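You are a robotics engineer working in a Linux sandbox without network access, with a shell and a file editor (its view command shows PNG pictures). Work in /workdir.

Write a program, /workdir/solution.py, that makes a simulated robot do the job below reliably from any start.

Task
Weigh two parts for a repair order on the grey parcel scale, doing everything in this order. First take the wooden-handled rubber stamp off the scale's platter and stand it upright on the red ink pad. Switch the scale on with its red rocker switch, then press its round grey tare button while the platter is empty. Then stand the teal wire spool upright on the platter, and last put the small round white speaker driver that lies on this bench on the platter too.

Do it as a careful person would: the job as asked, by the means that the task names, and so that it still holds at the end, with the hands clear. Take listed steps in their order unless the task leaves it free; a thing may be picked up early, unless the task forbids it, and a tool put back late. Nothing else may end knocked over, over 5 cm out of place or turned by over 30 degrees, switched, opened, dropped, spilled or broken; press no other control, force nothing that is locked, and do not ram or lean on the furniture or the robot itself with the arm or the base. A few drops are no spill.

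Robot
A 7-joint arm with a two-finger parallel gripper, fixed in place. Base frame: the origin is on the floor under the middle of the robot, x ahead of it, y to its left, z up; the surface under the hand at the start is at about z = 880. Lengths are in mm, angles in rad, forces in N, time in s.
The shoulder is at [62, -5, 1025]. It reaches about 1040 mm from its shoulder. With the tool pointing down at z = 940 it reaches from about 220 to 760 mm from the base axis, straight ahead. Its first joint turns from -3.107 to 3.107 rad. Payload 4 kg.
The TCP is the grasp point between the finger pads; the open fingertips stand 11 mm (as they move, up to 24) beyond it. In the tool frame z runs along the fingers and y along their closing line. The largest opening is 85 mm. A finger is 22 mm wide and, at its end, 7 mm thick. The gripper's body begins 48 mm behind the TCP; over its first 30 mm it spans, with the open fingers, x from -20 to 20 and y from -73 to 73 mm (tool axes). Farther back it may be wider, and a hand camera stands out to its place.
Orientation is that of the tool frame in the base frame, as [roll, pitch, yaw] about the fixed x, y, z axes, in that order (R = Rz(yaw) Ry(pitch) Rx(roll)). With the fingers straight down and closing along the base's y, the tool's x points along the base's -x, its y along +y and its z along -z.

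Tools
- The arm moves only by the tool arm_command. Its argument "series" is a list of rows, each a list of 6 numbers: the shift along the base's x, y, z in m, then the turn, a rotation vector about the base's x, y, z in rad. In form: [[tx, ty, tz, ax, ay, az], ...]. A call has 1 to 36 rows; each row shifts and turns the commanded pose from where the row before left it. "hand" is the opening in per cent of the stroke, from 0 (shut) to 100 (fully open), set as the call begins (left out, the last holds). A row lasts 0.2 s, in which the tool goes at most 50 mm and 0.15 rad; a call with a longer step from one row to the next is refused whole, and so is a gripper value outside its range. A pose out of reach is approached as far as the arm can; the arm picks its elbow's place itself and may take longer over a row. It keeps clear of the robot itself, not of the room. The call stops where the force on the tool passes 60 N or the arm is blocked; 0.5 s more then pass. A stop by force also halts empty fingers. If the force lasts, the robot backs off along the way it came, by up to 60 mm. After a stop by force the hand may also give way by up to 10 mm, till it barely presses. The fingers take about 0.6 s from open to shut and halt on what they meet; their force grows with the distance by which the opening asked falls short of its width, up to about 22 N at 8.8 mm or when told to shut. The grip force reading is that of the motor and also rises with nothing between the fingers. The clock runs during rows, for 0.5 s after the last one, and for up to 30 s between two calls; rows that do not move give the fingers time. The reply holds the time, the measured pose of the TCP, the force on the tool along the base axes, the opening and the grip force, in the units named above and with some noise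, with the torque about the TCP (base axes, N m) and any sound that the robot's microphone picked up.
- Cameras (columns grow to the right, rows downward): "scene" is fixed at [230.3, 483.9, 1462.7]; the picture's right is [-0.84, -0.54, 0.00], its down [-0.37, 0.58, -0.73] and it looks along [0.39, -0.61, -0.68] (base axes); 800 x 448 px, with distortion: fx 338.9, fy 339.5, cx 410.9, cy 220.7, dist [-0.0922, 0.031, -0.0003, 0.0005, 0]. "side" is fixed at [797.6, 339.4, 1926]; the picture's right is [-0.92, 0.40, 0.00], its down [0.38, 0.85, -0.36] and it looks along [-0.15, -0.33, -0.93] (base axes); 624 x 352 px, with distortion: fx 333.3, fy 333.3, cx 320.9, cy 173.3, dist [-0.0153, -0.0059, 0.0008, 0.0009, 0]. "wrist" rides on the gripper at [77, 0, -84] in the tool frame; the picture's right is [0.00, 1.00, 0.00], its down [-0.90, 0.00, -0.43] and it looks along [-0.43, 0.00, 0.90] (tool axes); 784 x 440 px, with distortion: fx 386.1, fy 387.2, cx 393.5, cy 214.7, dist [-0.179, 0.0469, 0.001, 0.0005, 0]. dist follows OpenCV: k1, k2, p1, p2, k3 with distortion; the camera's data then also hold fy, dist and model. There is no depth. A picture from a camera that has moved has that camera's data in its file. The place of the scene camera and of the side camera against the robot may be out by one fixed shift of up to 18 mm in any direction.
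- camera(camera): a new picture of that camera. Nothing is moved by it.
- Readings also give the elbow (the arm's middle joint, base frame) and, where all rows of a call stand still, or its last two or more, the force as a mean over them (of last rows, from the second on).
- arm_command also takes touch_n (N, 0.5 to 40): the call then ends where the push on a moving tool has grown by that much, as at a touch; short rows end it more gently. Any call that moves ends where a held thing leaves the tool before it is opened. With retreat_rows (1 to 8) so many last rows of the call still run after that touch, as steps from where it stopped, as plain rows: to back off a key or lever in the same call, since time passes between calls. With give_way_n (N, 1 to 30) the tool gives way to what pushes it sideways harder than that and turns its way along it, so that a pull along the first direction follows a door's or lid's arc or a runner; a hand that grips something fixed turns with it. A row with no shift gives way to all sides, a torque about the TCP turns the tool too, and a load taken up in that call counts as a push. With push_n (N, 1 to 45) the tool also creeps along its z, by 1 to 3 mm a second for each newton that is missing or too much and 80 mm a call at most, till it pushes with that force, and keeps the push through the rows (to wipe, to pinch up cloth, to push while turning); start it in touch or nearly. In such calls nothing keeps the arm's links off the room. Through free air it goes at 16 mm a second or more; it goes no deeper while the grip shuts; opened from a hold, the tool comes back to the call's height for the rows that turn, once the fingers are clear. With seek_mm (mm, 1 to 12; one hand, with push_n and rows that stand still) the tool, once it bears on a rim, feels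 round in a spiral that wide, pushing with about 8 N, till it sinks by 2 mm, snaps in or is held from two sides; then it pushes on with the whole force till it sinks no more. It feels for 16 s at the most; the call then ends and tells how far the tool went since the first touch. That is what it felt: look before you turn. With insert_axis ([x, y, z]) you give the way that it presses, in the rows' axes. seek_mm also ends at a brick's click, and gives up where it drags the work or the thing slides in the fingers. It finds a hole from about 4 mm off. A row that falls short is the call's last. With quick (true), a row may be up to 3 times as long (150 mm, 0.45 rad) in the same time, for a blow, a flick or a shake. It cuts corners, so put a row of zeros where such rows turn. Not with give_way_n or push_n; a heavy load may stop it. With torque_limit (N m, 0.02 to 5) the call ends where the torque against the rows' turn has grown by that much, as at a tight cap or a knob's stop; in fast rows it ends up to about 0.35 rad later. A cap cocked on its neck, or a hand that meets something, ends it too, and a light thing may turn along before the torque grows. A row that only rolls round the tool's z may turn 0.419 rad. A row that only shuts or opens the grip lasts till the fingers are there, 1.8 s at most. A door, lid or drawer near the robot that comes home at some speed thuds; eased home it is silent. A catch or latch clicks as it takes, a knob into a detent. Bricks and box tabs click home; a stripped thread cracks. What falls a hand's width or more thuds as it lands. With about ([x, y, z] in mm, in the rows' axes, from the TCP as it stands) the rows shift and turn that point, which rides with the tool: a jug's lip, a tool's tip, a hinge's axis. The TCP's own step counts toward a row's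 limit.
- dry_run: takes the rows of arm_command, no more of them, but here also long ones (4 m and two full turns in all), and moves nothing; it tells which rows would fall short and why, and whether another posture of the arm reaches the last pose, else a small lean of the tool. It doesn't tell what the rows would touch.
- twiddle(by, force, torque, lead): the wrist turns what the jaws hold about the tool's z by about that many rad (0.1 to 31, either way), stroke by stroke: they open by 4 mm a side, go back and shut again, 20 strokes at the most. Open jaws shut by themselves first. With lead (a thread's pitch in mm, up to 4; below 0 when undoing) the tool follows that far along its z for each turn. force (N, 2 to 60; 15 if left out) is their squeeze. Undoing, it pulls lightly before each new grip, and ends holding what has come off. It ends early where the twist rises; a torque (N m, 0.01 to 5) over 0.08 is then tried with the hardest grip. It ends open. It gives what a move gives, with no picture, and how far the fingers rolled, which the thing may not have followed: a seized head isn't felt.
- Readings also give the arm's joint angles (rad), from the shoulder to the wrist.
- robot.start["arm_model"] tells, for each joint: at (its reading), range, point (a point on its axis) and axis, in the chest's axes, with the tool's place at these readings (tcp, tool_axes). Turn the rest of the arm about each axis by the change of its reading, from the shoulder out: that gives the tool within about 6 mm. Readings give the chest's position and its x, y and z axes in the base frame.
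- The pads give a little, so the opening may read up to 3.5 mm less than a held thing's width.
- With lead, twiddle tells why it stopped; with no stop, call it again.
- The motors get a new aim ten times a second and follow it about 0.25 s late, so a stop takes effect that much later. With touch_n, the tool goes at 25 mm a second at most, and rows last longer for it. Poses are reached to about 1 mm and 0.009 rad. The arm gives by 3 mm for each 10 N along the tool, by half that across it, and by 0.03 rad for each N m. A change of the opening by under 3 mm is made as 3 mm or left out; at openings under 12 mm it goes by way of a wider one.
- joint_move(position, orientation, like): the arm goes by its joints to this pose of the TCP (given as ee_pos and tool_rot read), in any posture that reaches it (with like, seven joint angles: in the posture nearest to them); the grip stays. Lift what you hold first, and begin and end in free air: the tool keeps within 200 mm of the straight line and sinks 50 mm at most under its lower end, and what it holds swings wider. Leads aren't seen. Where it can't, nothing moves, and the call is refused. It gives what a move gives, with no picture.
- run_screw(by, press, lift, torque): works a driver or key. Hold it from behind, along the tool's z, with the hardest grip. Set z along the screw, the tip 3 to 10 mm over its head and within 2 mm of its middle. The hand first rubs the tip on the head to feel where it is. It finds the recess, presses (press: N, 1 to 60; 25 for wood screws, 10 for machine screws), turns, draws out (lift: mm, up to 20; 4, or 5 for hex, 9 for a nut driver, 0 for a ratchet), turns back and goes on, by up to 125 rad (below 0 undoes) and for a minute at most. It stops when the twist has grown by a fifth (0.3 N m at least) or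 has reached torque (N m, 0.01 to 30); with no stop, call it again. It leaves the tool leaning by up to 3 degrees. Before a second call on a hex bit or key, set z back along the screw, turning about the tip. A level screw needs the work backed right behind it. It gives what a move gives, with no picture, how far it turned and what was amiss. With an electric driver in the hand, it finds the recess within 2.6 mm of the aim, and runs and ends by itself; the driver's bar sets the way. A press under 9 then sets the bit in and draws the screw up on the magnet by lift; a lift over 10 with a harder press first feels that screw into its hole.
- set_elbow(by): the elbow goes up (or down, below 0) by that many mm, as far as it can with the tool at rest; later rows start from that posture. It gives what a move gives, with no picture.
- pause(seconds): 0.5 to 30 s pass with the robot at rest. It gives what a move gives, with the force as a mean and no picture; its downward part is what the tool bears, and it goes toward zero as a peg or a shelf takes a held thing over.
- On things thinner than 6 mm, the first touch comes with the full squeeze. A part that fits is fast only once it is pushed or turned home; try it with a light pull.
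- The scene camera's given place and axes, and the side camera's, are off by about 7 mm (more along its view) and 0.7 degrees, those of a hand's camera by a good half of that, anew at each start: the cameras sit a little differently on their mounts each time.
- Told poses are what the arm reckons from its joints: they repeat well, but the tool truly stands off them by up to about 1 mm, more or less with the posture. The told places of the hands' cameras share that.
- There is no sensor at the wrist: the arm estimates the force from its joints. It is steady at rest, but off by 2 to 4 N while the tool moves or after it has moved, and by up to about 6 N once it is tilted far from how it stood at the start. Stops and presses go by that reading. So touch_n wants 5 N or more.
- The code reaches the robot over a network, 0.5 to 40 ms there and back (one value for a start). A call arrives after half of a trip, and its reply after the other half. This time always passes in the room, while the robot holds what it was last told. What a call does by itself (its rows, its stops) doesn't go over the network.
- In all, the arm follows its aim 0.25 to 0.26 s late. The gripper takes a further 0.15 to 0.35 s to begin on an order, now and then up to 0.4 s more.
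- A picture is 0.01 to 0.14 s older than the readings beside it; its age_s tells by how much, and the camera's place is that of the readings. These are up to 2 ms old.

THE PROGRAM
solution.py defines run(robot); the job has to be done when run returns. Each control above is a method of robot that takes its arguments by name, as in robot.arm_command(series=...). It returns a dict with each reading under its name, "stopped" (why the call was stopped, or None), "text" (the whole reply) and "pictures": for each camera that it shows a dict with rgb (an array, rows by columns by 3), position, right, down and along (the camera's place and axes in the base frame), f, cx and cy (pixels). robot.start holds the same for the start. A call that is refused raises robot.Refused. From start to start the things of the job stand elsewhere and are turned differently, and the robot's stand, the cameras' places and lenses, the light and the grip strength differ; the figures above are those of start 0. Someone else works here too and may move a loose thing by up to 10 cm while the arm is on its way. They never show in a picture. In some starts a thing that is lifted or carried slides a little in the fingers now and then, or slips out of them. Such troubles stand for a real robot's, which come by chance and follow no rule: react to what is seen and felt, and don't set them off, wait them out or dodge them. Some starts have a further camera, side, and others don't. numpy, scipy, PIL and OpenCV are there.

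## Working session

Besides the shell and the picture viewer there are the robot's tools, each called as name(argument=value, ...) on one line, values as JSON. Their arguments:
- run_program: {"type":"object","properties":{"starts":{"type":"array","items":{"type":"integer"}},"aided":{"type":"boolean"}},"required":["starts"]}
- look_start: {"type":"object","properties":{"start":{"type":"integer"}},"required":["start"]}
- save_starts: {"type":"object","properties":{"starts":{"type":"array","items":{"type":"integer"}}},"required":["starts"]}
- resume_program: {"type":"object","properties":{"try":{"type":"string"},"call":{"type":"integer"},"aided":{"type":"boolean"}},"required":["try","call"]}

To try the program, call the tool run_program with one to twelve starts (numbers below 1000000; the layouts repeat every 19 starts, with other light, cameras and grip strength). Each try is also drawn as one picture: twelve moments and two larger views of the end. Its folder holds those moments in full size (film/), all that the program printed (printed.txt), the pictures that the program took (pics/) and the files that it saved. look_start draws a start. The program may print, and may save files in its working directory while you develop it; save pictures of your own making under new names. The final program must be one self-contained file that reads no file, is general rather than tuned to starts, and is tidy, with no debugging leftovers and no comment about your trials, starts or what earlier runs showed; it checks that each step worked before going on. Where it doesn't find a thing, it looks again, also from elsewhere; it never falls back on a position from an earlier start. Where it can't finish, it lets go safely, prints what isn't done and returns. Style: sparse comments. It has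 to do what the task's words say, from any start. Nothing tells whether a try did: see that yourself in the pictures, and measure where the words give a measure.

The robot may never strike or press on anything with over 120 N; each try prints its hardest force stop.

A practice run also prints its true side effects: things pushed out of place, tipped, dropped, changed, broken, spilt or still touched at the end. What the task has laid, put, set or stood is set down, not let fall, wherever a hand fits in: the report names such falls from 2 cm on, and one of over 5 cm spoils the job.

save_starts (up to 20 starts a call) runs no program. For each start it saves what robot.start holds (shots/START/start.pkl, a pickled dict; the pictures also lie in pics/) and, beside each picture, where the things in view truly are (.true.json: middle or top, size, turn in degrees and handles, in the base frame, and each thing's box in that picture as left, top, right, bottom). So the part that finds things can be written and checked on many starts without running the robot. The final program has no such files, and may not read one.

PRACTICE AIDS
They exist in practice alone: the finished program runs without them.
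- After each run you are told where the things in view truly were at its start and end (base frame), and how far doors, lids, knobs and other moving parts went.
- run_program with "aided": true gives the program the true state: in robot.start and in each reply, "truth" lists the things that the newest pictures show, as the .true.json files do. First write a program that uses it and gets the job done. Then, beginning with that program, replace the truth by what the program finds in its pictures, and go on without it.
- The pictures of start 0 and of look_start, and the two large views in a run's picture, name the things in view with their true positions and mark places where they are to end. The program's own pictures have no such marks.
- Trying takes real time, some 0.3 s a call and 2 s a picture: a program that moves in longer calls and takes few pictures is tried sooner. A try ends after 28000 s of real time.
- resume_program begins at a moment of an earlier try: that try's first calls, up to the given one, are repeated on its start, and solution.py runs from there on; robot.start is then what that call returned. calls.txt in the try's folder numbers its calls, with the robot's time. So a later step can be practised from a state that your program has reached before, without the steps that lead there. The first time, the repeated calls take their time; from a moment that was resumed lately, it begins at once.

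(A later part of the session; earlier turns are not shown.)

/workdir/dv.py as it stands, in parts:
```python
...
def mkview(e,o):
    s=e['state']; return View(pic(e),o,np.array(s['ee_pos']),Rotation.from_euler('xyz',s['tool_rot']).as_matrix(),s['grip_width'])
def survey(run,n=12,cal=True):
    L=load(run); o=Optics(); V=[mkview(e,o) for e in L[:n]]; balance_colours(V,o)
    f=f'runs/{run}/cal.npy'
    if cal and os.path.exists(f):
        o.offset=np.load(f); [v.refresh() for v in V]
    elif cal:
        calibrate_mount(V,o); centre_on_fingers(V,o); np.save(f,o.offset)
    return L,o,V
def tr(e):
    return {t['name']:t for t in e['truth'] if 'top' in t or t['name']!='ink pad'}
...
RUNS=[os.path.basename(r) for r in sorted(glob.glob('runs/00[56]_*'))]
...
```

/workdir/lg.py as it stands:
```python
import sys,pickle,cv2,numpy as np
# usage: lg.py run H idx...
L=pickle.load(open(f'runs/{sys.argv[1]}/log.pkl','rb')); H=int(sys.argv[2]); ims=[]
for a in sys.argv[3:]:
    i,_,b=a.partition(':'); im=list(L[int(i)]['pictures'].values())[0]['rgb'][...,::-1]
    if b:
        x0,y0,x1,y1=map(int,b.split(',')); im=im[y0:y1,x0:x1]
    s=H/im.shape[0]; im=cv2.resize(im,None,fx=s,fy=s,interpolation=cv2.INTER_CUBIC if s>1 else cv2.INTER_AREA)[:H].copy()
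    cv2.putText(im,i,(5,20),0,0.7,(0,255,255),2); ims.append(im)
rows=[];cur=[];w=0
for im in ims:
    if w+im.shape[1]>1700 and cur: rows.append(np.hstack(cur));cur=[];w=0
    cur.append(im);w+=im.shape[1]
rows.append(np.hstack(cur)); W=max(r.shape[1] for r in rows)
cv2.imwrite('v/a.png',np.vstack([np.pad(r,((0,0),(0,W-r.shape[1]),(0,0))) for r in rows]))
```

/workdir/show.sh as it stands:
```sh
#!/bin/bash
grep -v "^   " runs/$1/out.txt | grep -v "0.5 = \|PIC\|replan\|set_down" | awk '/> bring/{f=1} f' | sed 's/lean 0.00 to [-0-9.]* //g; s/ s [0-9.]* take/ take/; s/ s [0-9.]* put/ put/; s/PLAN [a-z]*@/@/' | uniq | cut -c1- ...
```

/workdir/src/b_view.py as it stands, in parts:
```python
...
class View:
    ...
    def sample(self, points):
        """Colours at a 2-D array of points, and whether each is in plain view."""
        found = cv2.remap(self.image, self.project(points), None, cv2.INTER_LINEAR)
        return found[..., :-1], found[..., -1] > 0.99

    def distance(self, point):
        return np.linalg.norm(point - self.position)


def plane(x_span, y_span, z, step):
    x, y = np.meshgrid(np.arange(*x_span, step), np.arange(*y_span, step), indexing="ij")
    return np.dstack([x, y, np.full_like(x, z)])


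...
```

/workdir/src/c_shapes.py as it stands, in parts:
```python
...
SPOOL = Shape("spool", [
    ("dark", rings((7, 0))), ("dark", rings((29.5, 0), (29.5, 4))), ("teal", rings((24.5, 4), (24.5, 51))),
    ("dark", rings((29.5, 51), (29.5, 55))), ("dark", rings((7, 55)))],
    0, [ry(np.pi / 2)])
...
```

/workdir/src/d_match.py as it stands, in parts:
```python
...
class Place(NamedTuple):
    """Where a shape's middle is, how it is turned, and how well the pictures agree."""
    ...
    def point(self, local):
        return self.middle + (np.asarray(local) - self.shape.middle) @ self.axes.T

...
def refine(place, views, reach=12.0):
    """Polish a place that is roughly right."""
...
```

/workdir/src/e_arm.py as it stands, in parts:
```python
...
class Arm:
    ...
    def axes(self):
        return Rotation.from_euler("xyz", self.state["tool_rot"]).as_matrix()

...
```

run_program(starts=[1,2,3,4], aided=true)

```text
start 1: the program ran to its end; ended at 327 s after 165 calls; force stops 0; side effects: spool tipped; picture: runs/010_start1/film.png
truly, at the start (base frame, mm): rubber stamp middle [770.0, -123.0, 969.0], turned 156.0 degrees; ink pad top [611.0, 211.0, 894.0], turned -74.0 degrees; parcel scale power switch middle [513.0, -132.0, 926.0], turned to -7.0 degrees (shut -7.0, open 7.0); parcel scale tare button middle [520.0, -62.0, 928.0], slid to -0.0 (shut 0.0, open 4.0); teal wire spool middle [503.0, 173.0, 907.0], turned -169.0 degrees; parcel scale platter top [685.0, -32.0, 930.0], turned -90.0 degrees; small 4 ohm driver middle [663.0, 382.0, 897.0], turned -73.0 degrees; spike blister pack middle [500.0, 520.0, 888.0], turned -96.0 degrees
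truly, at the end (base frame, mm): rubber stamp middle [609.0, 212.0, 933.0], turned 107.0 degrees; ink pad top [611.0, 211.0, 894.0], turned -74.0 degrees; parcel scale power switch middle [513.0, -132.0, 926.0], turned to 7.0 degrees (shut -7.0, open 7.0); parcel scale tare button middle [520.0, -62.0, 928.0], slid to -0.0 (shut 0.0, open 4.0); teal wire spool middle [665.0, -83.0, 957.0], turned 149.0 degrees; parcel scale platter top [685.0, -32.0, 930.0], turned -90.0 degrees; small 4 ohm driver middle [667.0, 23.0, 947.0], turned -93.0 degrees; blister sealer lever middle [821.0, 224.0, 1196.0], turned to -0.0 degrees (shut 0.0, open 75.0); ink pad middle [646.0, 221.0, 888.0], turned -74.0 degrees; parcel scale middle [650.0, -32.0, 905.0], turned -90.0 degrees; blister sealer ram middle [830.0, 280.0, 1028.0], slid to -0.0 (shut 0.0, open 52.0)
truly, parts that move: parcel scale power switch turns from -7 (shut) to 7 (open) degrees: -7 at the start, -7 to 7 on the way, 7 at the end; parcel scale tare button slides from 0 (shut) to 4 (open) mm: -0 at the start, -0 to 3.4 on the way, -0 at the end; blister sealer lever turns from 0 (shut) to 75 (open) degrees: -0 at the start, -0 to -0 on the way, -0 at the end; blister sealer ram slides from 0 (shut) to 52 (open) mm: -0 at the start, -0 to -0 on the way, -0 at the end; open gift carton left flap turns from 0 (shut) to 150 (open) degrees: 125 at the start, 125 to 125 on the way, 125 at the end; blister sealer power switch turns from -7 (shut) to 7 (open) degrees: -7 at the start, -7 to -7 on the way, -7 at the end; cards drawer slides from 0 (shut) to 384 (open) mm: 0 at the start, 0 to 0 on the way, 0 at the end; tag printer power switch turns from -7 (shut) to 7 (open) degrees: -7 at the start, -7 to -7 on the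 way, -7 at the end

start 2: the program ran to its end; ended at 108 s after 47 calls; force stops 0; side effects: stamp tipped; stamp was dropped, not set down; rubber stamp was let fall 13 cm into its place; picture: runs/010_start2/film.png
truly, at the start (base frame, mm): rubber stamp middle [858.0, -36.0, 969.0], turned -132.0 degrees; ink pad top [447.0, 148.0, 894.0], turned -100.0 degrees; parcel scale power switch middle [602.0, -220.0, 926.0], turned to -7.0 degrees (shut -7.0, open 7.0); parcel scale tare button middle [609.0, -150.0, 928.0], slid to -0.0 (shut 0.0, open 4.0); teal wire spool middle [640.0, 289.0, 907.0], turned 115.0 degrees; parcel scale platter top [774.0, -120.0, 930.0], turned -90.0 degrees; small 4 ohm driver middle [791.0, 467.0, 897.0], turned 109.0 degrees; ink pad middle [483.0, 142.0, 888.0], turned -100.0 degrees; parcel scale middle [739.0, -120.0, 905.0], turned -90.0 degrees; open gift carton left flap middle [620.0, -404.0, 1022.0], turned to 125.0 degrees (shut 0.0, open 150.0)
truly, at the end (base frame, mm): rubber stamp middle [545.0, 15.0, 902.0], turned 89.0 degrees; ink pad top [447.0, 148.0, 894.0], turned -100.0 degrees; parcel scale power switch middle [602.0, -220.0, 926.0], turned to -7.0 degrees (shut -7.0, open 7.0); parcel scale tare button middle [609.0, -150.0, 928.0], slid to -0.0 (shut 0.0, open 4.0); teal wire spool middle [640.0, 289.0, 907.0], turned 115.0 degrees; parcel scale platter top [774.0, -120.0, 930.0], turned -90.0 degrees; small 4 ohm driver middle [791.0, 467.0, 897.0], turned 109.0 degrees; blister sealer lever middle [821.0, 224.0, 1196.0], turned to -0.0 degrees (shut 0.0, open 75.0); ink pad middle [483.0, 142.0, 888.0], turned -100.0 degrees; blister sealer ram middle [830.0, 280.0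, 1028.0], slid to -0.0 (shut 0.0, open 52.0)
truly, parts that move: parcel scale power switch turns from -7 (shut) to 7 (open) degrees: -7 at the start, -7 to -7 on the way, -7 at the end; parcel scale tare button slides from 0 (shut) to 4 (open) mm: -0 at the start, -0 to -0 on the way, -0 at the end; open gift carton left flap turns from 0 (shut) to 150 (open) degrees: 125 at the start, 125 to 125 on the way, 125 at the end; blister sealer lever turns from 0 (shut) to 75 (open) degrees: -0 at the start, -0 to -0 on the way, -0 at the end; blister sealer ram slides from 0 (shut) to 52 (open) mm: -0 at the start, -0 to -0 on the way, -0 at the end; blister sealer power switch turns from -7 (shut) to 7 (open) degrees: -7 at the start, -7 to -7 on the way, -7 at the end
Stopped because the arm has no way to move the stamp. Not done: stand the stamp on the ink pad; switch the scale on; tare the scale; stand the spool on the platter; put the driver on the platter; check the result.

start 3: the program ran to its end; ended at 278 s after 156 calls; force stops 0; side effects: none; picture: runs/010_start3/film.png
truly, at the start (base frame, mm): rubber stamp middle [529.0, -151.0, 969.0], turned -1.0 degrees; ink pad top [636.0, 107.0, 894.0], turned 127.0 degrees; parcel scale power switch middle [463.0, -257.0, 926.0], turned to -7.0 degrees (shut -7.0, open 7.0); parcel scale tare button middle [470.0, -187.0, 928.0], slid to -0.0 (shut 0.0, open 4.0); teal wire spool middle [377.0, 448.0, 907.0], turned -42.0 degrees; parcel scale platter top [635.0, -157.0, 930.0], turned -90.0 degrees; small 4 ohm driver middle [571.0, 441.0, 897.0], turned -112.0 degrees; ink pad middle [607.0, 85.0, 888.0], turned 127.0 degrees; parcel scale middle [600.0, -157.0, 905.0],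 turned -90.0 degrees
truly, at the end (base frame, mm): rubber stamp middle [637.0, 106.0, 933.0], turned -53.0 degrees; ink pad top [636.0, 107.0, 894.0], turned 127.0 degrees; parcel scale power switch middle [463.0, -257.0, 926.0], turned to 7.0 degrees (shut -7.0, open 7.0); parcel scale tare button middle [470.0, -187.0, 928.0], slid to -0.0 (shut 0.0, open 4.0); teal wire spool middle [616.0, -208.0, 957.0], turned -102.0 degrees; parcel scale platter top [635.0, -157.0, 930.0], turned -90.0 degrees; small 4 ohm driver middle [614.0, -103.0, 947.0], turned 135.0 degrees; blister sealer lever middle [771.0, 274.0, 1196.0], turned to -0.0 degrees (shut 0.0, open 75.0); ink pad middle [607.0, 85.0, 888.0], turned 127.0 degrees; blister sealer ram middle [780.0, 330.0, 1028.0], slid to -0.0 (shut 0.0, open 52.0)
truly, parts that move: parcel scale power switch turns from -7 (shut) to 7 (open) degrees: -7 at the start, -7 to 7 on the way, 7 at the end; parcel scale tare button slides from 0 (shut) to 4 (open) mm: -0 at the start, -0 to 3.4 on the way, -0 at the end; blister sealer lever turns from 0 (shut) to 75 (open) degrees: -0 at the start, -0 to -0 on the way, -0 at the end; blister sealer ram slides from 0 (shut) to 52 (open) mm: -0 at the start, -0 to -0 on the way, -0 at the end; open gift carton left flap turns from 0 (shut) to 150 (open) degrees: 125 at the start, 125 to 125 on the way, 125 at the end; open gift carton right flap turns from 0 (shut) to 150 (open) degrees: 125 at the start, 125 to 125 on the way, 125 at the end; blister sealer power switch turns from -7 (shut) to 7 (open) degrees: -7 at the start, -7 to -7 on the way, -7 at the end; cards drawer slides from 0 (shut) to 384 (open) mm: 0 at the start, 0 to 0 on the way, 0 at the end

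start 4: the program ran to its end; ended at 142 s after 65 calls; force stops 0; side effects: none; picture: runs/010_start4/film.png
truly, at the start (base frame, mm): rubber stamp middle [753.0, -62.0, 969.0], turned 23.0 degrees; ink pad top [497.0, 261.0, 894.0], turned 102.0 degrees; parcel scale power switch middle [513.0, -90.0, 926.0], turned to -7.0 degrees (shut -7.0, open 7.0); parcel scale tare button middle [520.0, -20.0, 928.0], slid to -0.0 (shut 0.0, open 4.0); teal wire spool middle [624.0, 471.0, 907.0], turned -150.0 degrees; parcel scale platter top [685.0, 10.0, 930.0], turned -90.0 degrees; small 4 ohm driver middle [665.0, 337.0, 897.0], turned -145.0 degrees; open gift carton left flap middle [620.0, -354.0, 1022.0], turned to 125.0 degrees (shut 0.0, open 150.0); parcel scale middle [650.0, 10.0, 905.0], turned -90.0 degrees
truly, at the end (base frame, mm): rubber stamp middle [496.0, 263.0, 933.0], turned 98.0 degrees; ink pad top [497.0, 261.0, 894.0], turned 102.0 degrees; parcel scale power switch middle [513.0, -90.0, 926.0], turned to -7.0 degrees (shut -7.0, open 7.0); parcel scale tare button middle [520.0, -20.0, 928.0], slid to -0.0 (shut 0.0, open 4.0); teal wire spool middle [624.0, 471.0, 907.0], turned -150.0 degrees; parcel scale platter top [685.0, 10.0, 930.0], turned -90.0 degrees; small 4 ohm driver middle [665.0, 337.0, 897.0], turned -145.0 degrees; blister sealer lever middle [821.0, 274.0, 1196.0], turned to -0.0 degrees (shut 0.0, open 75.0); ink pad middle [462.0, 253.0, 888.0], turned 102.0 degrees; parcel scale middle [650.0, 10.0, 905.0], turned -90.0 degrees
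truly, parts that move: parcel scale power switch turns from -7 (shut) to 7 (open) degrees: -7 at the start, -7 to -7 on the way, -7 at the end; parcel scale tare button slides from 0 (shut) to 4 (open) mm: -0 at the start, -0 to -0 on the way, -0 at the end; open gift carton left flap turns from 0 (shut) to 150 (open) degrees: 125 at the start, 125 to 125 on the way, 125 at the end; blister sealer lever turns from 0 (shut) to 75 (open) degrees: -0 at the start, -0 to -0 on the way, -0 at the end; blister sealer ram slides from 0 (shut) to 52 (open) mm: -0 at the start, -0 to -0 on the way, -0 at the end; open gift carton right flap turns from 0 (shut) to 150 (open) degrees: 125 at the start, 125 to 125 on the way, 125 at the end; blister sealer power switch turns from -7 (shut) to 7 (open) degrees: -7 at the start, -7 to -7 on the way, -7 at the end; cards drawer slides from 0 (shut) to 384 (open) mm: 0 at the start, 0 to 0 on the way, 0 at the end
Stopped because the arm has no way to move the stamp. Not done: stand the stamp on the ink pad; switch the scale on; tare the scale; stand the spool on the platter; put the driver on the platter; check the result.
```

```bash
cd /workdir && for r in 1 2 4; do echo == $r; ./show.sh 010_start$r 220; done
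```

```text
== 1
> bring stamp
< plan stamp [0] = @[770.6, -122.2, 969.0] yaw 2.72 take [770.62, -122.25, 991.0, 0.2, 0.35] -> stamp@[610.9, 211.3, 933.0] yaw 1.86 put [610.86, 211.28, 955.0, -0.66, 0.35] (0.6s)
< find stamp [1] = stamp@[770.5, -123.9, 969.0] yaw 2.72 s 0.55 (0.1s)
< find stamp [1] = stamp@[769.9, -122.8, 969.0] yaw 2.74 s 0.54 (0.1s)
DROPPED stamp [746.1, -24.1, 1054.6, -0.4, 1.11]
> seek stamp [746.5, -24.2, 1084.5]
< find stamp [2] = stamp@[782.3, -47.9, 969.0] yaw 2.05 s 0.50 (0.4s)
< plan stamp [0] = @[782.3, -47.9, 969.0] yaw 2.05 take [782.34, -47.89, 991.0, 0.31, 0.35] -> stamp@[611.6, 210.8, 933.0] yaw 1.86 put [611.57, 210.83, 955.0, 0.11, 0.35] (0.5s)
< find stamp [1] = stamp@[782.4, -47.8, 969.0] yaw 2.07 s 0.52 (0.1s)
< find stamp [1] = stamp@[782.6, -47.6, 969.0] yaw 2.07 s 0.54 (0.1s)
< find ink pad [1] = ink pad@[645.7, 222.0, 887.0] yaw -1.29 s 0.69 (0.2s)
< find stamp [1] = stamp@[609.7, 212.4, 933.0] yaw 1.87 s 0.57 (0.2s)
< is_home stamp = True (0.0s)
< find_fixture scale [1] = scale@[650.7, -31.5, 905.0] yaw 0.00 s 0.55 (0.1s)
< press 8 = True (0.3s)
< is_on = True (0.1s)
< find_fixture scale [1] = scale@[651.7, -32.3, 905.0] yaw 0.00 s 0.57 (0.1s)
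< press 8 = True (0.2s)
> bring spool
< plan spool [0] = @[503.4, 173.6, 907.5] yaw 0.00 take [504.69, 175.16, 925.25, 0.87, 0.25] -> spool@[666.4, -82.3, 957.5] yaw -1.18 put [668.33, -82.93, 975.25, 5.98, 0.25] (1.1s)
< find spool [1] = spool@[503.5, 174.1, 907.5] yaw 0.00 s 0.75 (0.1s)
< find spool [1] = spool@[503.9, 173.1, 907.5] yaw 0.00 s 0.72 (0.1s)
DROPPED spool [505.3, 175.1, 1053.8, 1.45, -0.63]
> seek spool [506.2, 174.2, 1084.1]
  TRUE teal wire spool [507.0, 186.0, 910.0] tilt 90 [868.0, 952.0]
< find spool [2] = spool@[508.2, 186.9, 909.5] lean 1.57 to 1.47 yaw 1.47 s 0.56 (1.2s)
< plan spool [0] = @[508.2, 186.9, 909.5] lean 1.57 to -1.67 yaw -1.67 take [505.81, 162.98, 905.02, -1.67, -0.3] -> spool@[666.4, -82.3, 957.5] yaw 1.86 put [667.74, -86.63, 981.52, -1.28, 1.27] (10.8s)
  TRUE teal wire spool [507.0, 186.0, 910.0] tilt 90 [868.0, 952.0]
< find spool [1] = spool@[506.7, 187.8, 909.5] lean 1.57 to 1.45 yaw 1.45 s 0.59 (0.3s)
  TRUE teal wire spool [507.0, 186.0, 910.0] tilt 90 [868.0, 952.0]
< find spool [1] = spool@[507.2, 190.0, 909.5] lean 1.57 to 1.46 yaw 1.46 s 0.55 (0.2s)
  TRUE teal wire spool [650.0, -28.0, 1008.0] tilt 180 [981.0, 1036.0]
  TRUE teal wire spool [665.0, -83.0, 957.0] tilt 180 [930.0, 985.0]
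< find spool [1] = spool@[664.6, -82.1, 957.5] yaw 0.00 s 0.33 (0.3s)
< is_home spool = True (0.0s)
> bring driver
< plan driver [0] = @[664.5, 383.9, 897.2] yaw 0.00 take [665.64, 384.86, 908.22, 0.69, 0.3] -> driver@[666.4, 22.7, 947.2] yaw -1.18 put [667.75, 21.97, 958.22, 5.8, 0.3] (0.7s)
  TRUE teal wire spool [665.0, -83.0, 957.0] tilt 180 [930.0, 985.0]
< find driver [1] = driver@[663.4, 382.0, 897.2] yaw 0.00 s 0.66 (0.0s)
  TRUE teal wire spool [665.0, -83.0, 957.0] tilt 180 [930.0, 985.0]
< find driver [1] = driver@[668.3, 421.2, 897.2] yaw 0.00 s 0.67 (0.0s)
< plan driver [0] = @[668.3, 421.2, 897.2] yaw 0.00 take [669.55, 422.05, 908.22, 0.61, 0.3] -> driver@[666.4, 22.7, 947.2] yaw -1.18 put [667.68, 21.86, 958.22, 5.71, 0.3] (0.7s)
  TRUE teal wire spool [665.0, -83.0, 957.0] tilt 180 [930.0, 985.0]
< find driver [1] = driver@[673.2, 461.0, 897.2] yaw 0.00 s 0.67 (0.0s)
< plan driver [0] = @[673.2, 461.0, 897.2] yaw 0.00 take [674.52, 462.0, 908.3, 0.64, 0.35] -> driver@[666.4, 22.7, 947.2] yaw -1.18 put [667.92, 21.79, 958.3, 5.75, 0.35] (0.6s)
  TRUE teal wire spool [665.0, -83.0, 957.0] tilt 180 [930.0, 985.0]
< find driver [1] = driver@[673.2, 461.2, 897.2] yaw 0.00 s 0.66 (0.0s)
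  TRUE teal wire spool [665.0, -83.0, 957.0] tilt 180 [930.0, 985.0]
< find driver [1] = driver@[673.1, 460.8, 897.2] yaw 0.00 s 0.65 (0.0s)
DROPPED driver [629.7, 428.8, 1031.8, 1.3, 1.08]
> seek driver [629.0, 428.4, 1061.0]
  TRUE teal wire spool [665.0, -83.0, 957.0] tilt 180 [930.0, 985.0]
< find driver [2] = driver@[645.7, 450.1, 897.2] yaw 0.00 s 0.63 (0.1s)
< plan driver [0] = @[645.7, 450.1, 897.2] yaw 0.00 take [646.86, 450.98, 908.22, 0.66, 0.3] -> driver@[666.4, 22.7, 947.2] yaw -1.18 put [667.72, 21.92, 958.22, 5.76, 0.3] (0.7s)
  TRUE teal wire spool [665.0, -83.0, 957.0] tilt 180 [930.0, 985.0]
< find driver [1] = driver@[645.5, 450.4, 897.2] yaw 0.00 s 0.66 (0.0s)
  TRUE teal wire spool [665.0, -83.0, 957.0] tilt 180 [930.0, 985.0]
< find driver [1] = driver@[645.3, 450.4, 897.2] yaw 0.00 s 0.65 (0.0s)
  TRUE teal wire spool [665.0, -83.0, 957.0] tilt 180 [930.0, 985.0]
< find driver [1] = driver@[666.4, 22.6, 947.2] yaw 0.00 s 0.45 (0.3s)
< is_home driver = True (0.0s)
> check_all
  TRUE teal wire spool [665.0, -83.0, 957.0] tilt 180 [930.0, 985.0]
< find driver [1] = driver@[666.4, 22.0, 947.2] yaw 0.00 s 0.43 (0.3s)
  TRUE teal wire spool [665.0, -83.0, 957.0] tilt 180 [930.0, 985.0]
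< find spool [1] = spool@[665.4, -83.6, 957.5] yaw 0.00 s 0.62 (0.0s)
  TRUE teal wire spool [665.0, -83.0, 957.0] tilt 180 [930.0, 985.0]
< find stamp [1] = stamp@[609.2, 212.9, 933.0] yaw 1.87 s 0.56 (0.2s)
< is_home stamp = True (0.0s)
< is_home spool = True (0.0s)
< is_home driver = True (0.0s)
  TRUE teal wire spool [665.0, -83.0, 957.0] tilt 180 [930.0, 985.0]
< is_on = True (0.1s)
> withdraw
== 2
> bring stamp
< plan stamp [0] = @[858.2, -36.1, 969.0] yaw 0.83 take [858.2, -36.14, 991.0, 0.33, 0.55] -> stamp@[445.8, 148.6, 933.0] yaw 1.41 put [445.8, 148.56, 955.0, 0.91, 0.55] (0.4s)
< find stamp [1] = stamp@[857.3, -37.0, 969.0] yaw 0.83 s 0.63 (0.1s)
< find stamp [1] = stamp@[857.3, -36.5, 969.0] yaw 0.81 s 0.63 (0.1s)
DROPPED stamp [623.3, 90.0, 1056.1, 0.81, -0.07]
> seek stamp [623.8, 90.0, 1086.2]
  TRUE rubber stamp [545.0, 15.0, 902.0] tilt 108 [861.0, 944.0]
< find stamp [2] = stamp@[829.4, 31.4, 902.8] lean 1.84 to -0.14 yaw 3.00 s 0.34 (2.4s)
> withdraw
== 4
> bring stamp
< plan stamp [0] = @[753.7, -60.8, 969.0] yaw 0.40 take [753.69, -60.77, 991.0, -0.46, 0.3] -> stamp@[499.1, 261.8, 933.0] yaw 1.78 put [499.14, 261.84, 955.0, 0.91, 0.3] (0.6s)
< find stamp [1] = stamp@[753.0, -61.0, 969.0] yaw 0.42 s 0.58 (0.1s)
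< find stamp [1] = stamp@[752.3, -60.7, 969.0] yaw 0.42 s 0.58 (0.1s)
DROPPED stamp [709.8, 31.7, 1054.9, -0.86, 0.95]
> seek stamp [711.0, 29.9, 1084.7]
  TRUE rubber stamp [740.0, -29.0, 946.0] tilt 89 [929.0, 962.0]
< find stamp [2] = stamp@[740.3, -27.6, 945.5] lean 1.57 to -1.71 yaw -0.14 s 0.51 (2.2s)
< plan stamp [0] = @[740.3, -27.6, 945.5] lean 1.57 to -1.71 yaw -0.14 take [737.22, -49.38, 956.6, 1.18, 0.95] -> stamp@[498.8, 261.2, 938.7] lean 0.25 to 1.78 yaw 1.78 put [486.84, 264.26, 960.03, 3.35, -0.62] (2.0s)
  TRUE rubber stamp [740.0, -29.0, 946.0] tilt 89 [929.0, 962.0]
< find stamp [1] = stamp@[740.5, -29.3, 945.5] lean 1.57 to -1.71 yaw -0.14 s 0.54 (0.6s)
  TRUE rubber stamp [740.0, -29.0, 946.0] tilt 89 [929.0, 962.0]
< find stamp [1] = stamp@[740.5, -29.7, 945.5] lean 1.57 to -1.71 yaw -0.14 s 0.56 (0.6s)
  TRUE rubber stamp [464.0, 255.0, 1016.0] tilt 14 [970.0, 1062.0]
< find ink pad [1] = ink pad@[533.2, 269.7, 887.0] yaw -1.35 s 0.52 (0.2s)
< find stamp [1] = stamp@[531.9, 271.2, 901.5] lean 1.57 to 0.20 yaw 1.77 s 0.45 (0.7s)
< is_home stamp = False (0.0s)
> withdraw
```

```bash
cd /workdir && grep -n "PIC\|DROPPED" runs/010_start2/out.txt | tail -4; grep "PIC\|DROPPED\|find ink" runs/010_start4/out.txt | tail -12;  grep "PIC\|DROPPED\|find spool" runs/010_start1/out.txt | cut -c1-80 | sed -n 20,60p
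```

```text
44:  PIC 13
58:DROPPED stamp [623.3, 90.0, 1056.1, 0.81, -0.07]
64:  PIC 14
67:  PIC 15
DROPPED stamp [709.8, 31.7, 1054.9, -0.86, 0.95]
  PIC 14
  PIC 15
< find ink pad [2] 0.5 = ink pad@[462.1, 253.5, 887.0] lean 0.00 to 0.00 yaw 1.78 s 0.67 (0.3s)
  PIC 16
< find ink pad [1] 0.5 = None (0.0s)
  PIC 17
< find ink pad [1] 0.5 = None (0.0s)
  PIC 18
< find ink pad [1] = ink pad@[533.2, 269.7, 887.0] lean 0.00 to 0.00 yaw -1.35 s 0.52 (0.2s)
  PIC 19
< find ink pad [1] 0.5 = None (0.1s)
  PIC 15
< find spool [2] 0.5 = spool@[503.7, 174.3, 907.5] lean 0.00 to 0.00 yaw 0.00 s 
  PIC 16
< find spool [1] 0.5 = None (0.3s)
  PIC 17
< find spool [1] 0.5 = None (0.0s)
  PIC 18
< find spool [1] 0.5 = None (0.3s)
  PIC 19
< find spool [1] 0.5 = spool@[503.4, 173.6, 907.5] lean 0.00 to 0.00 yaw 0.00 s 
  PIC 20
  PIC 21
  PIC 22
  PIC 23
< find spool [1] = spool@[503.5, 174.1, 907.5] lean 0.00 to 0.00 yaw 0.00 s 0.75
  PIC 24
< find spool [1] = spool@[503.9, 173.1, 907.5] lean 0.00 to 0.00 yaw 0.00 s 0.72
DROPPED spool [505.3, 175.1, 1053.8, 1.45, -0.63]
  PIC 25
  PIC 26
< find spool [2] = spool@[508.2, 186.9, 909.5] lean 1.57 to 1.47 yaw 1.47 s 0.56
  PIC 27
< find spool [1] = spool@[506.7, 187.8, 909.5] lean 1.57 to 1.45 yaw 1.45 s 0.59
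  PIC 28
< find spool [1] = spool@[507.2, 190.0, 909.5] lean 1.57 to 1.46 yaw 1.46 s 0.55
  PIC 29
  PIC 30
< find spool [1] = spool@[664.6, -82.1, 957.5] lean 0.00 to 0.00 yaw 0.00 s 0.33
  PIC 31
< find spool [1] 0.5 = None (0.0s)
  PIC 32
< find spool [1] 0.5 = None (0.0s)
  PIC 33
< find spool [1] 0.5 = None (0.0s)
  PIC 34
< find spool [1] 0.5 = None (0.0s)
  PIC 35
< find spool [1] 0.5 = None (0.0s)
DROPPED driver [629.7, 428.8, 1031.8, 1.3, 1.08]
  PIC 36
  PIC 37
```

```bash
cd /workdir && python lg.py 010_start2 300 14 15 && cp v/a.png v/b.png && python lg.py 010_start4 300 18 19 && cp v/a.png v/c.png && python lg.py 010_start1 300 24:250,100,550,400 25:250,50,550,350 26:250,50,550,350 27:250,50,550,350 28:250,100,550,400 29:200,140,600,440 30:250,50,550,350 && python -c "
import cv2,numpy as np
I=[cv2.imread(f'v/{n}.png') for n in 'bca']; W=max(i.shape[1] for i in I)
cv2.imwrite('v/a.png',np.vstack([np.pad(i,((0,0),(0,W-i.shape[1]),(0,0))) for i in I]))"
```

```text
(no output)
```

View /workdir/v/a.png

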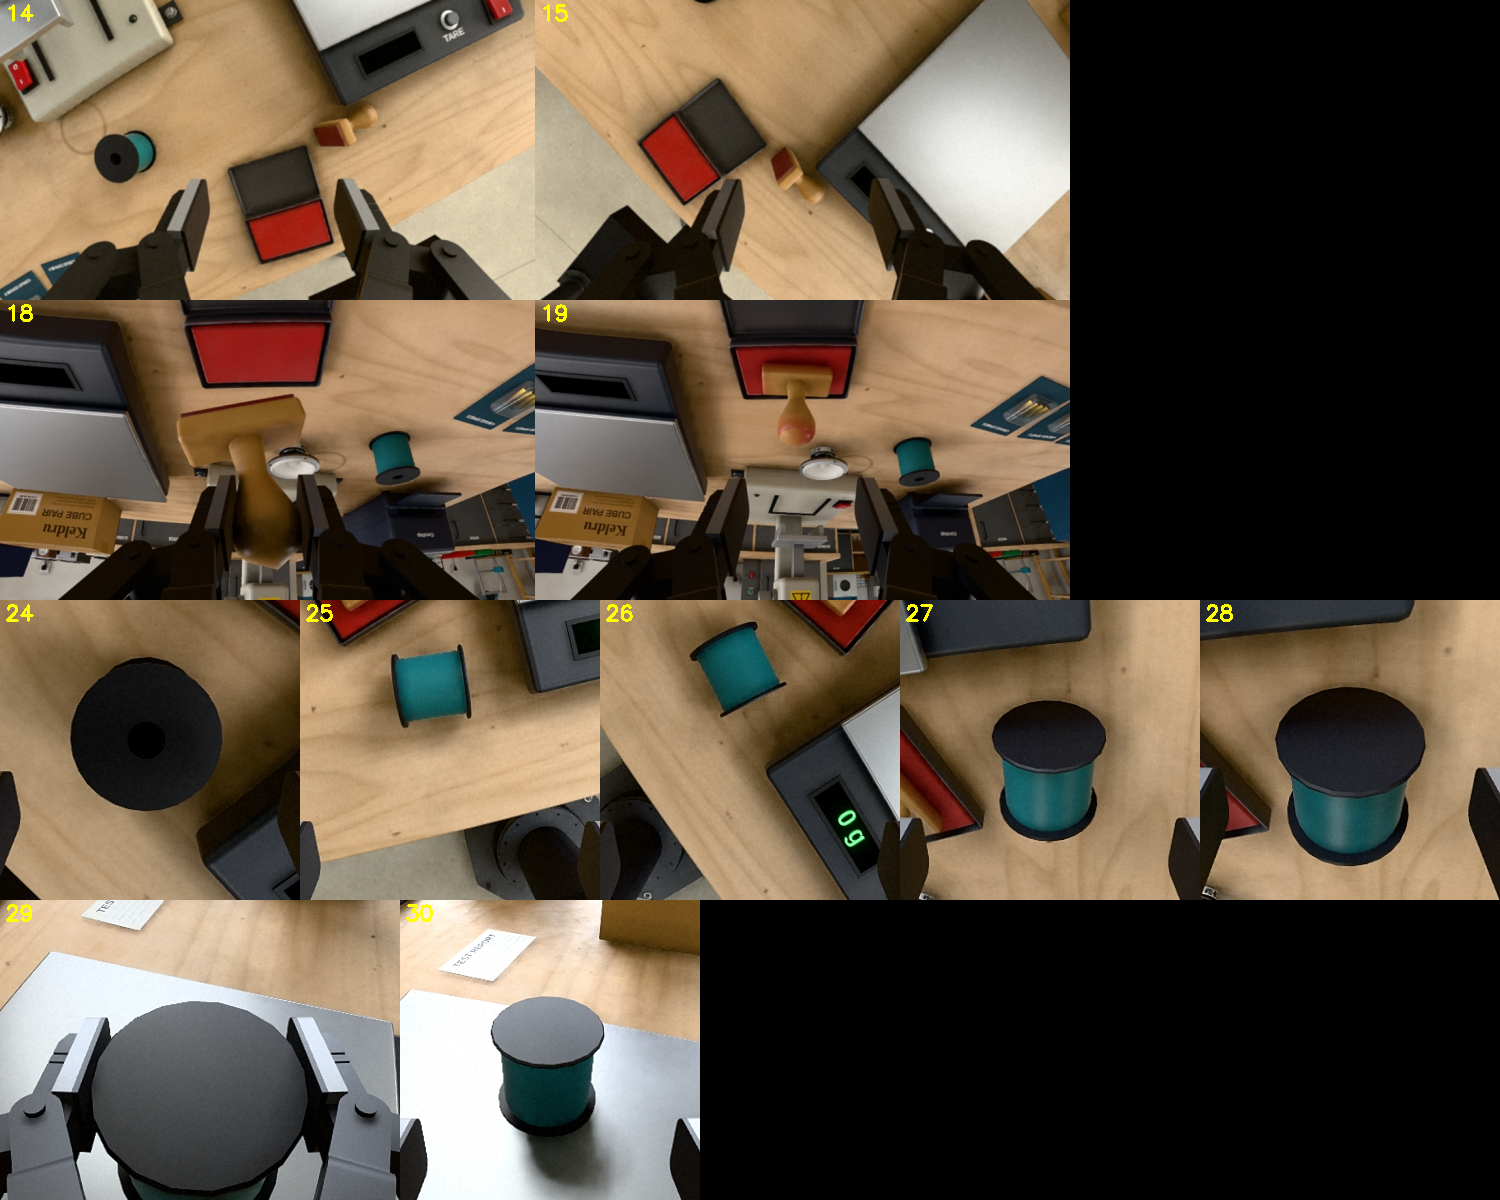

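```bash
cd /workdir && cat > t_hole.py <<'E'
from dv import *
def contrast(p,v,z):
    face=p.point((0,0,z)); n=p.axes[:,2]*(1 if z else -1); ray=v.position-face
    grid=plane((-20,20.1),(-20,20.1),z,1.0); rgb,seen=v.sample(p.point(grid)); r=np.hypot(grid[...,0],grid[...,1])
    light=rgb.mean(-1)
    return n@ray/np.linalg.norm(ray),np.linalg.norm(ray),seen.mean(),np.median(light[r<5]),np.median(light[(r>10)&(r<16)]),light
out=[];ims=[]
for run in RUNS+['010_start1','010_start3','010_start4']:
    L,o,V=survey(run); row=[]
    for i,e in enumerate(L):
        T=tr(e) if e.get('truth') else {}
        if 'teal wire spool' not in T or 'wrist' not in e['pictures']: continue
        t=T['teal wire spool']
        if not (t['tilt']<3 or t['tilt']>177): continue
        v=mkview(e,o); p=Place(SPOOL,np.array(t['centre'])+[0,0,.5],np.eye(3))
        if v.distance(p.middle)>330 or 50<v.width<62: continue
        p=refine(p,[v])
        if p.score<0.3: continue
        c,d,seen,a,b,light=contrast(p,v,55)
        if seen>0.99 and c>0.4: row.append('%s%.2f(%.0f)'%('' if t['tilt']<3 else 'B',a/b,b)); out.append((a/b,t['tilt'],run,i,c,d,a,b))
    print(run,*row)
E
python t_hole.py
```

```text
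005_start10 0.17(24) 0.21(19) 0.22(18) 0.19(22) 0.11(39) 0.09(46) 0.09(44)
005_start13 0.12(35) 0.13(32) 0.24(17) 0.17(27) 0.13(32) 0.12(34)
005_start17 0.13(33) 0.14(29) 0.11(45) 0.07(59) 0.07(60)
005_start2 0.16(28) 0.20(22) 0.25(18) 0.17(31) 0.07(72) 0.06(81) 0.06(85)
006_start20 0.16(26) 0.19(21) 0.17(24) 0.14(29) 0.14(29) 0.17(24) 0.15(27) 0.14(30) 0.19(23) 0.09(47) 0.09(48)
006_start22 0.09(44) 0.12(34) 0.11(36) 0.12(55) 0.08(55) 0.06(70)
006_start24 0.11(40) 0.13(36) 0.22(20) 0.16(31) 0.10(43) 0.10(48)
006_start28 0.13(33) 0.15(29) 0.19(23) 0.13(35) 0.08(58) 0.07(69) 0.08(53)
006_start31 0.22(21) 0.28(16) 0.25(18) 0.21(22) 0.25(20) 0.29(16) 0.21(22) 0.22(22) 0.21(21) 0.21(21) 0.14(35) 0.13(35) 0.14(34)
006_start33 0.18(27) 0.17(29) 0.18(25) 0.20(27)
006_start34 0.15(33) 0.16(28) 0.16(36) 0.09(52) 0.08(57)
006_start35 0.23(21) 0.20(25) 0.21(23) 0.14(32) 0.13(36) 0.15(29) 0.16(28) 0.09(54) 0.08(58)
010_start1 0.19(25) 0.17(31) 0.20(22) 0.23(19) B0.99(141) B1.01(68) B1.02(70) B1.00(71) B0.98(42)
010_start3 0.29(16) 0.32(14) 0.24(19) 0.24(18) 0.25(18) 0.28(16) 0.25(20) 0.17(27) 0.17(28) 0.14(33) 0.22(21)
010_start4
```

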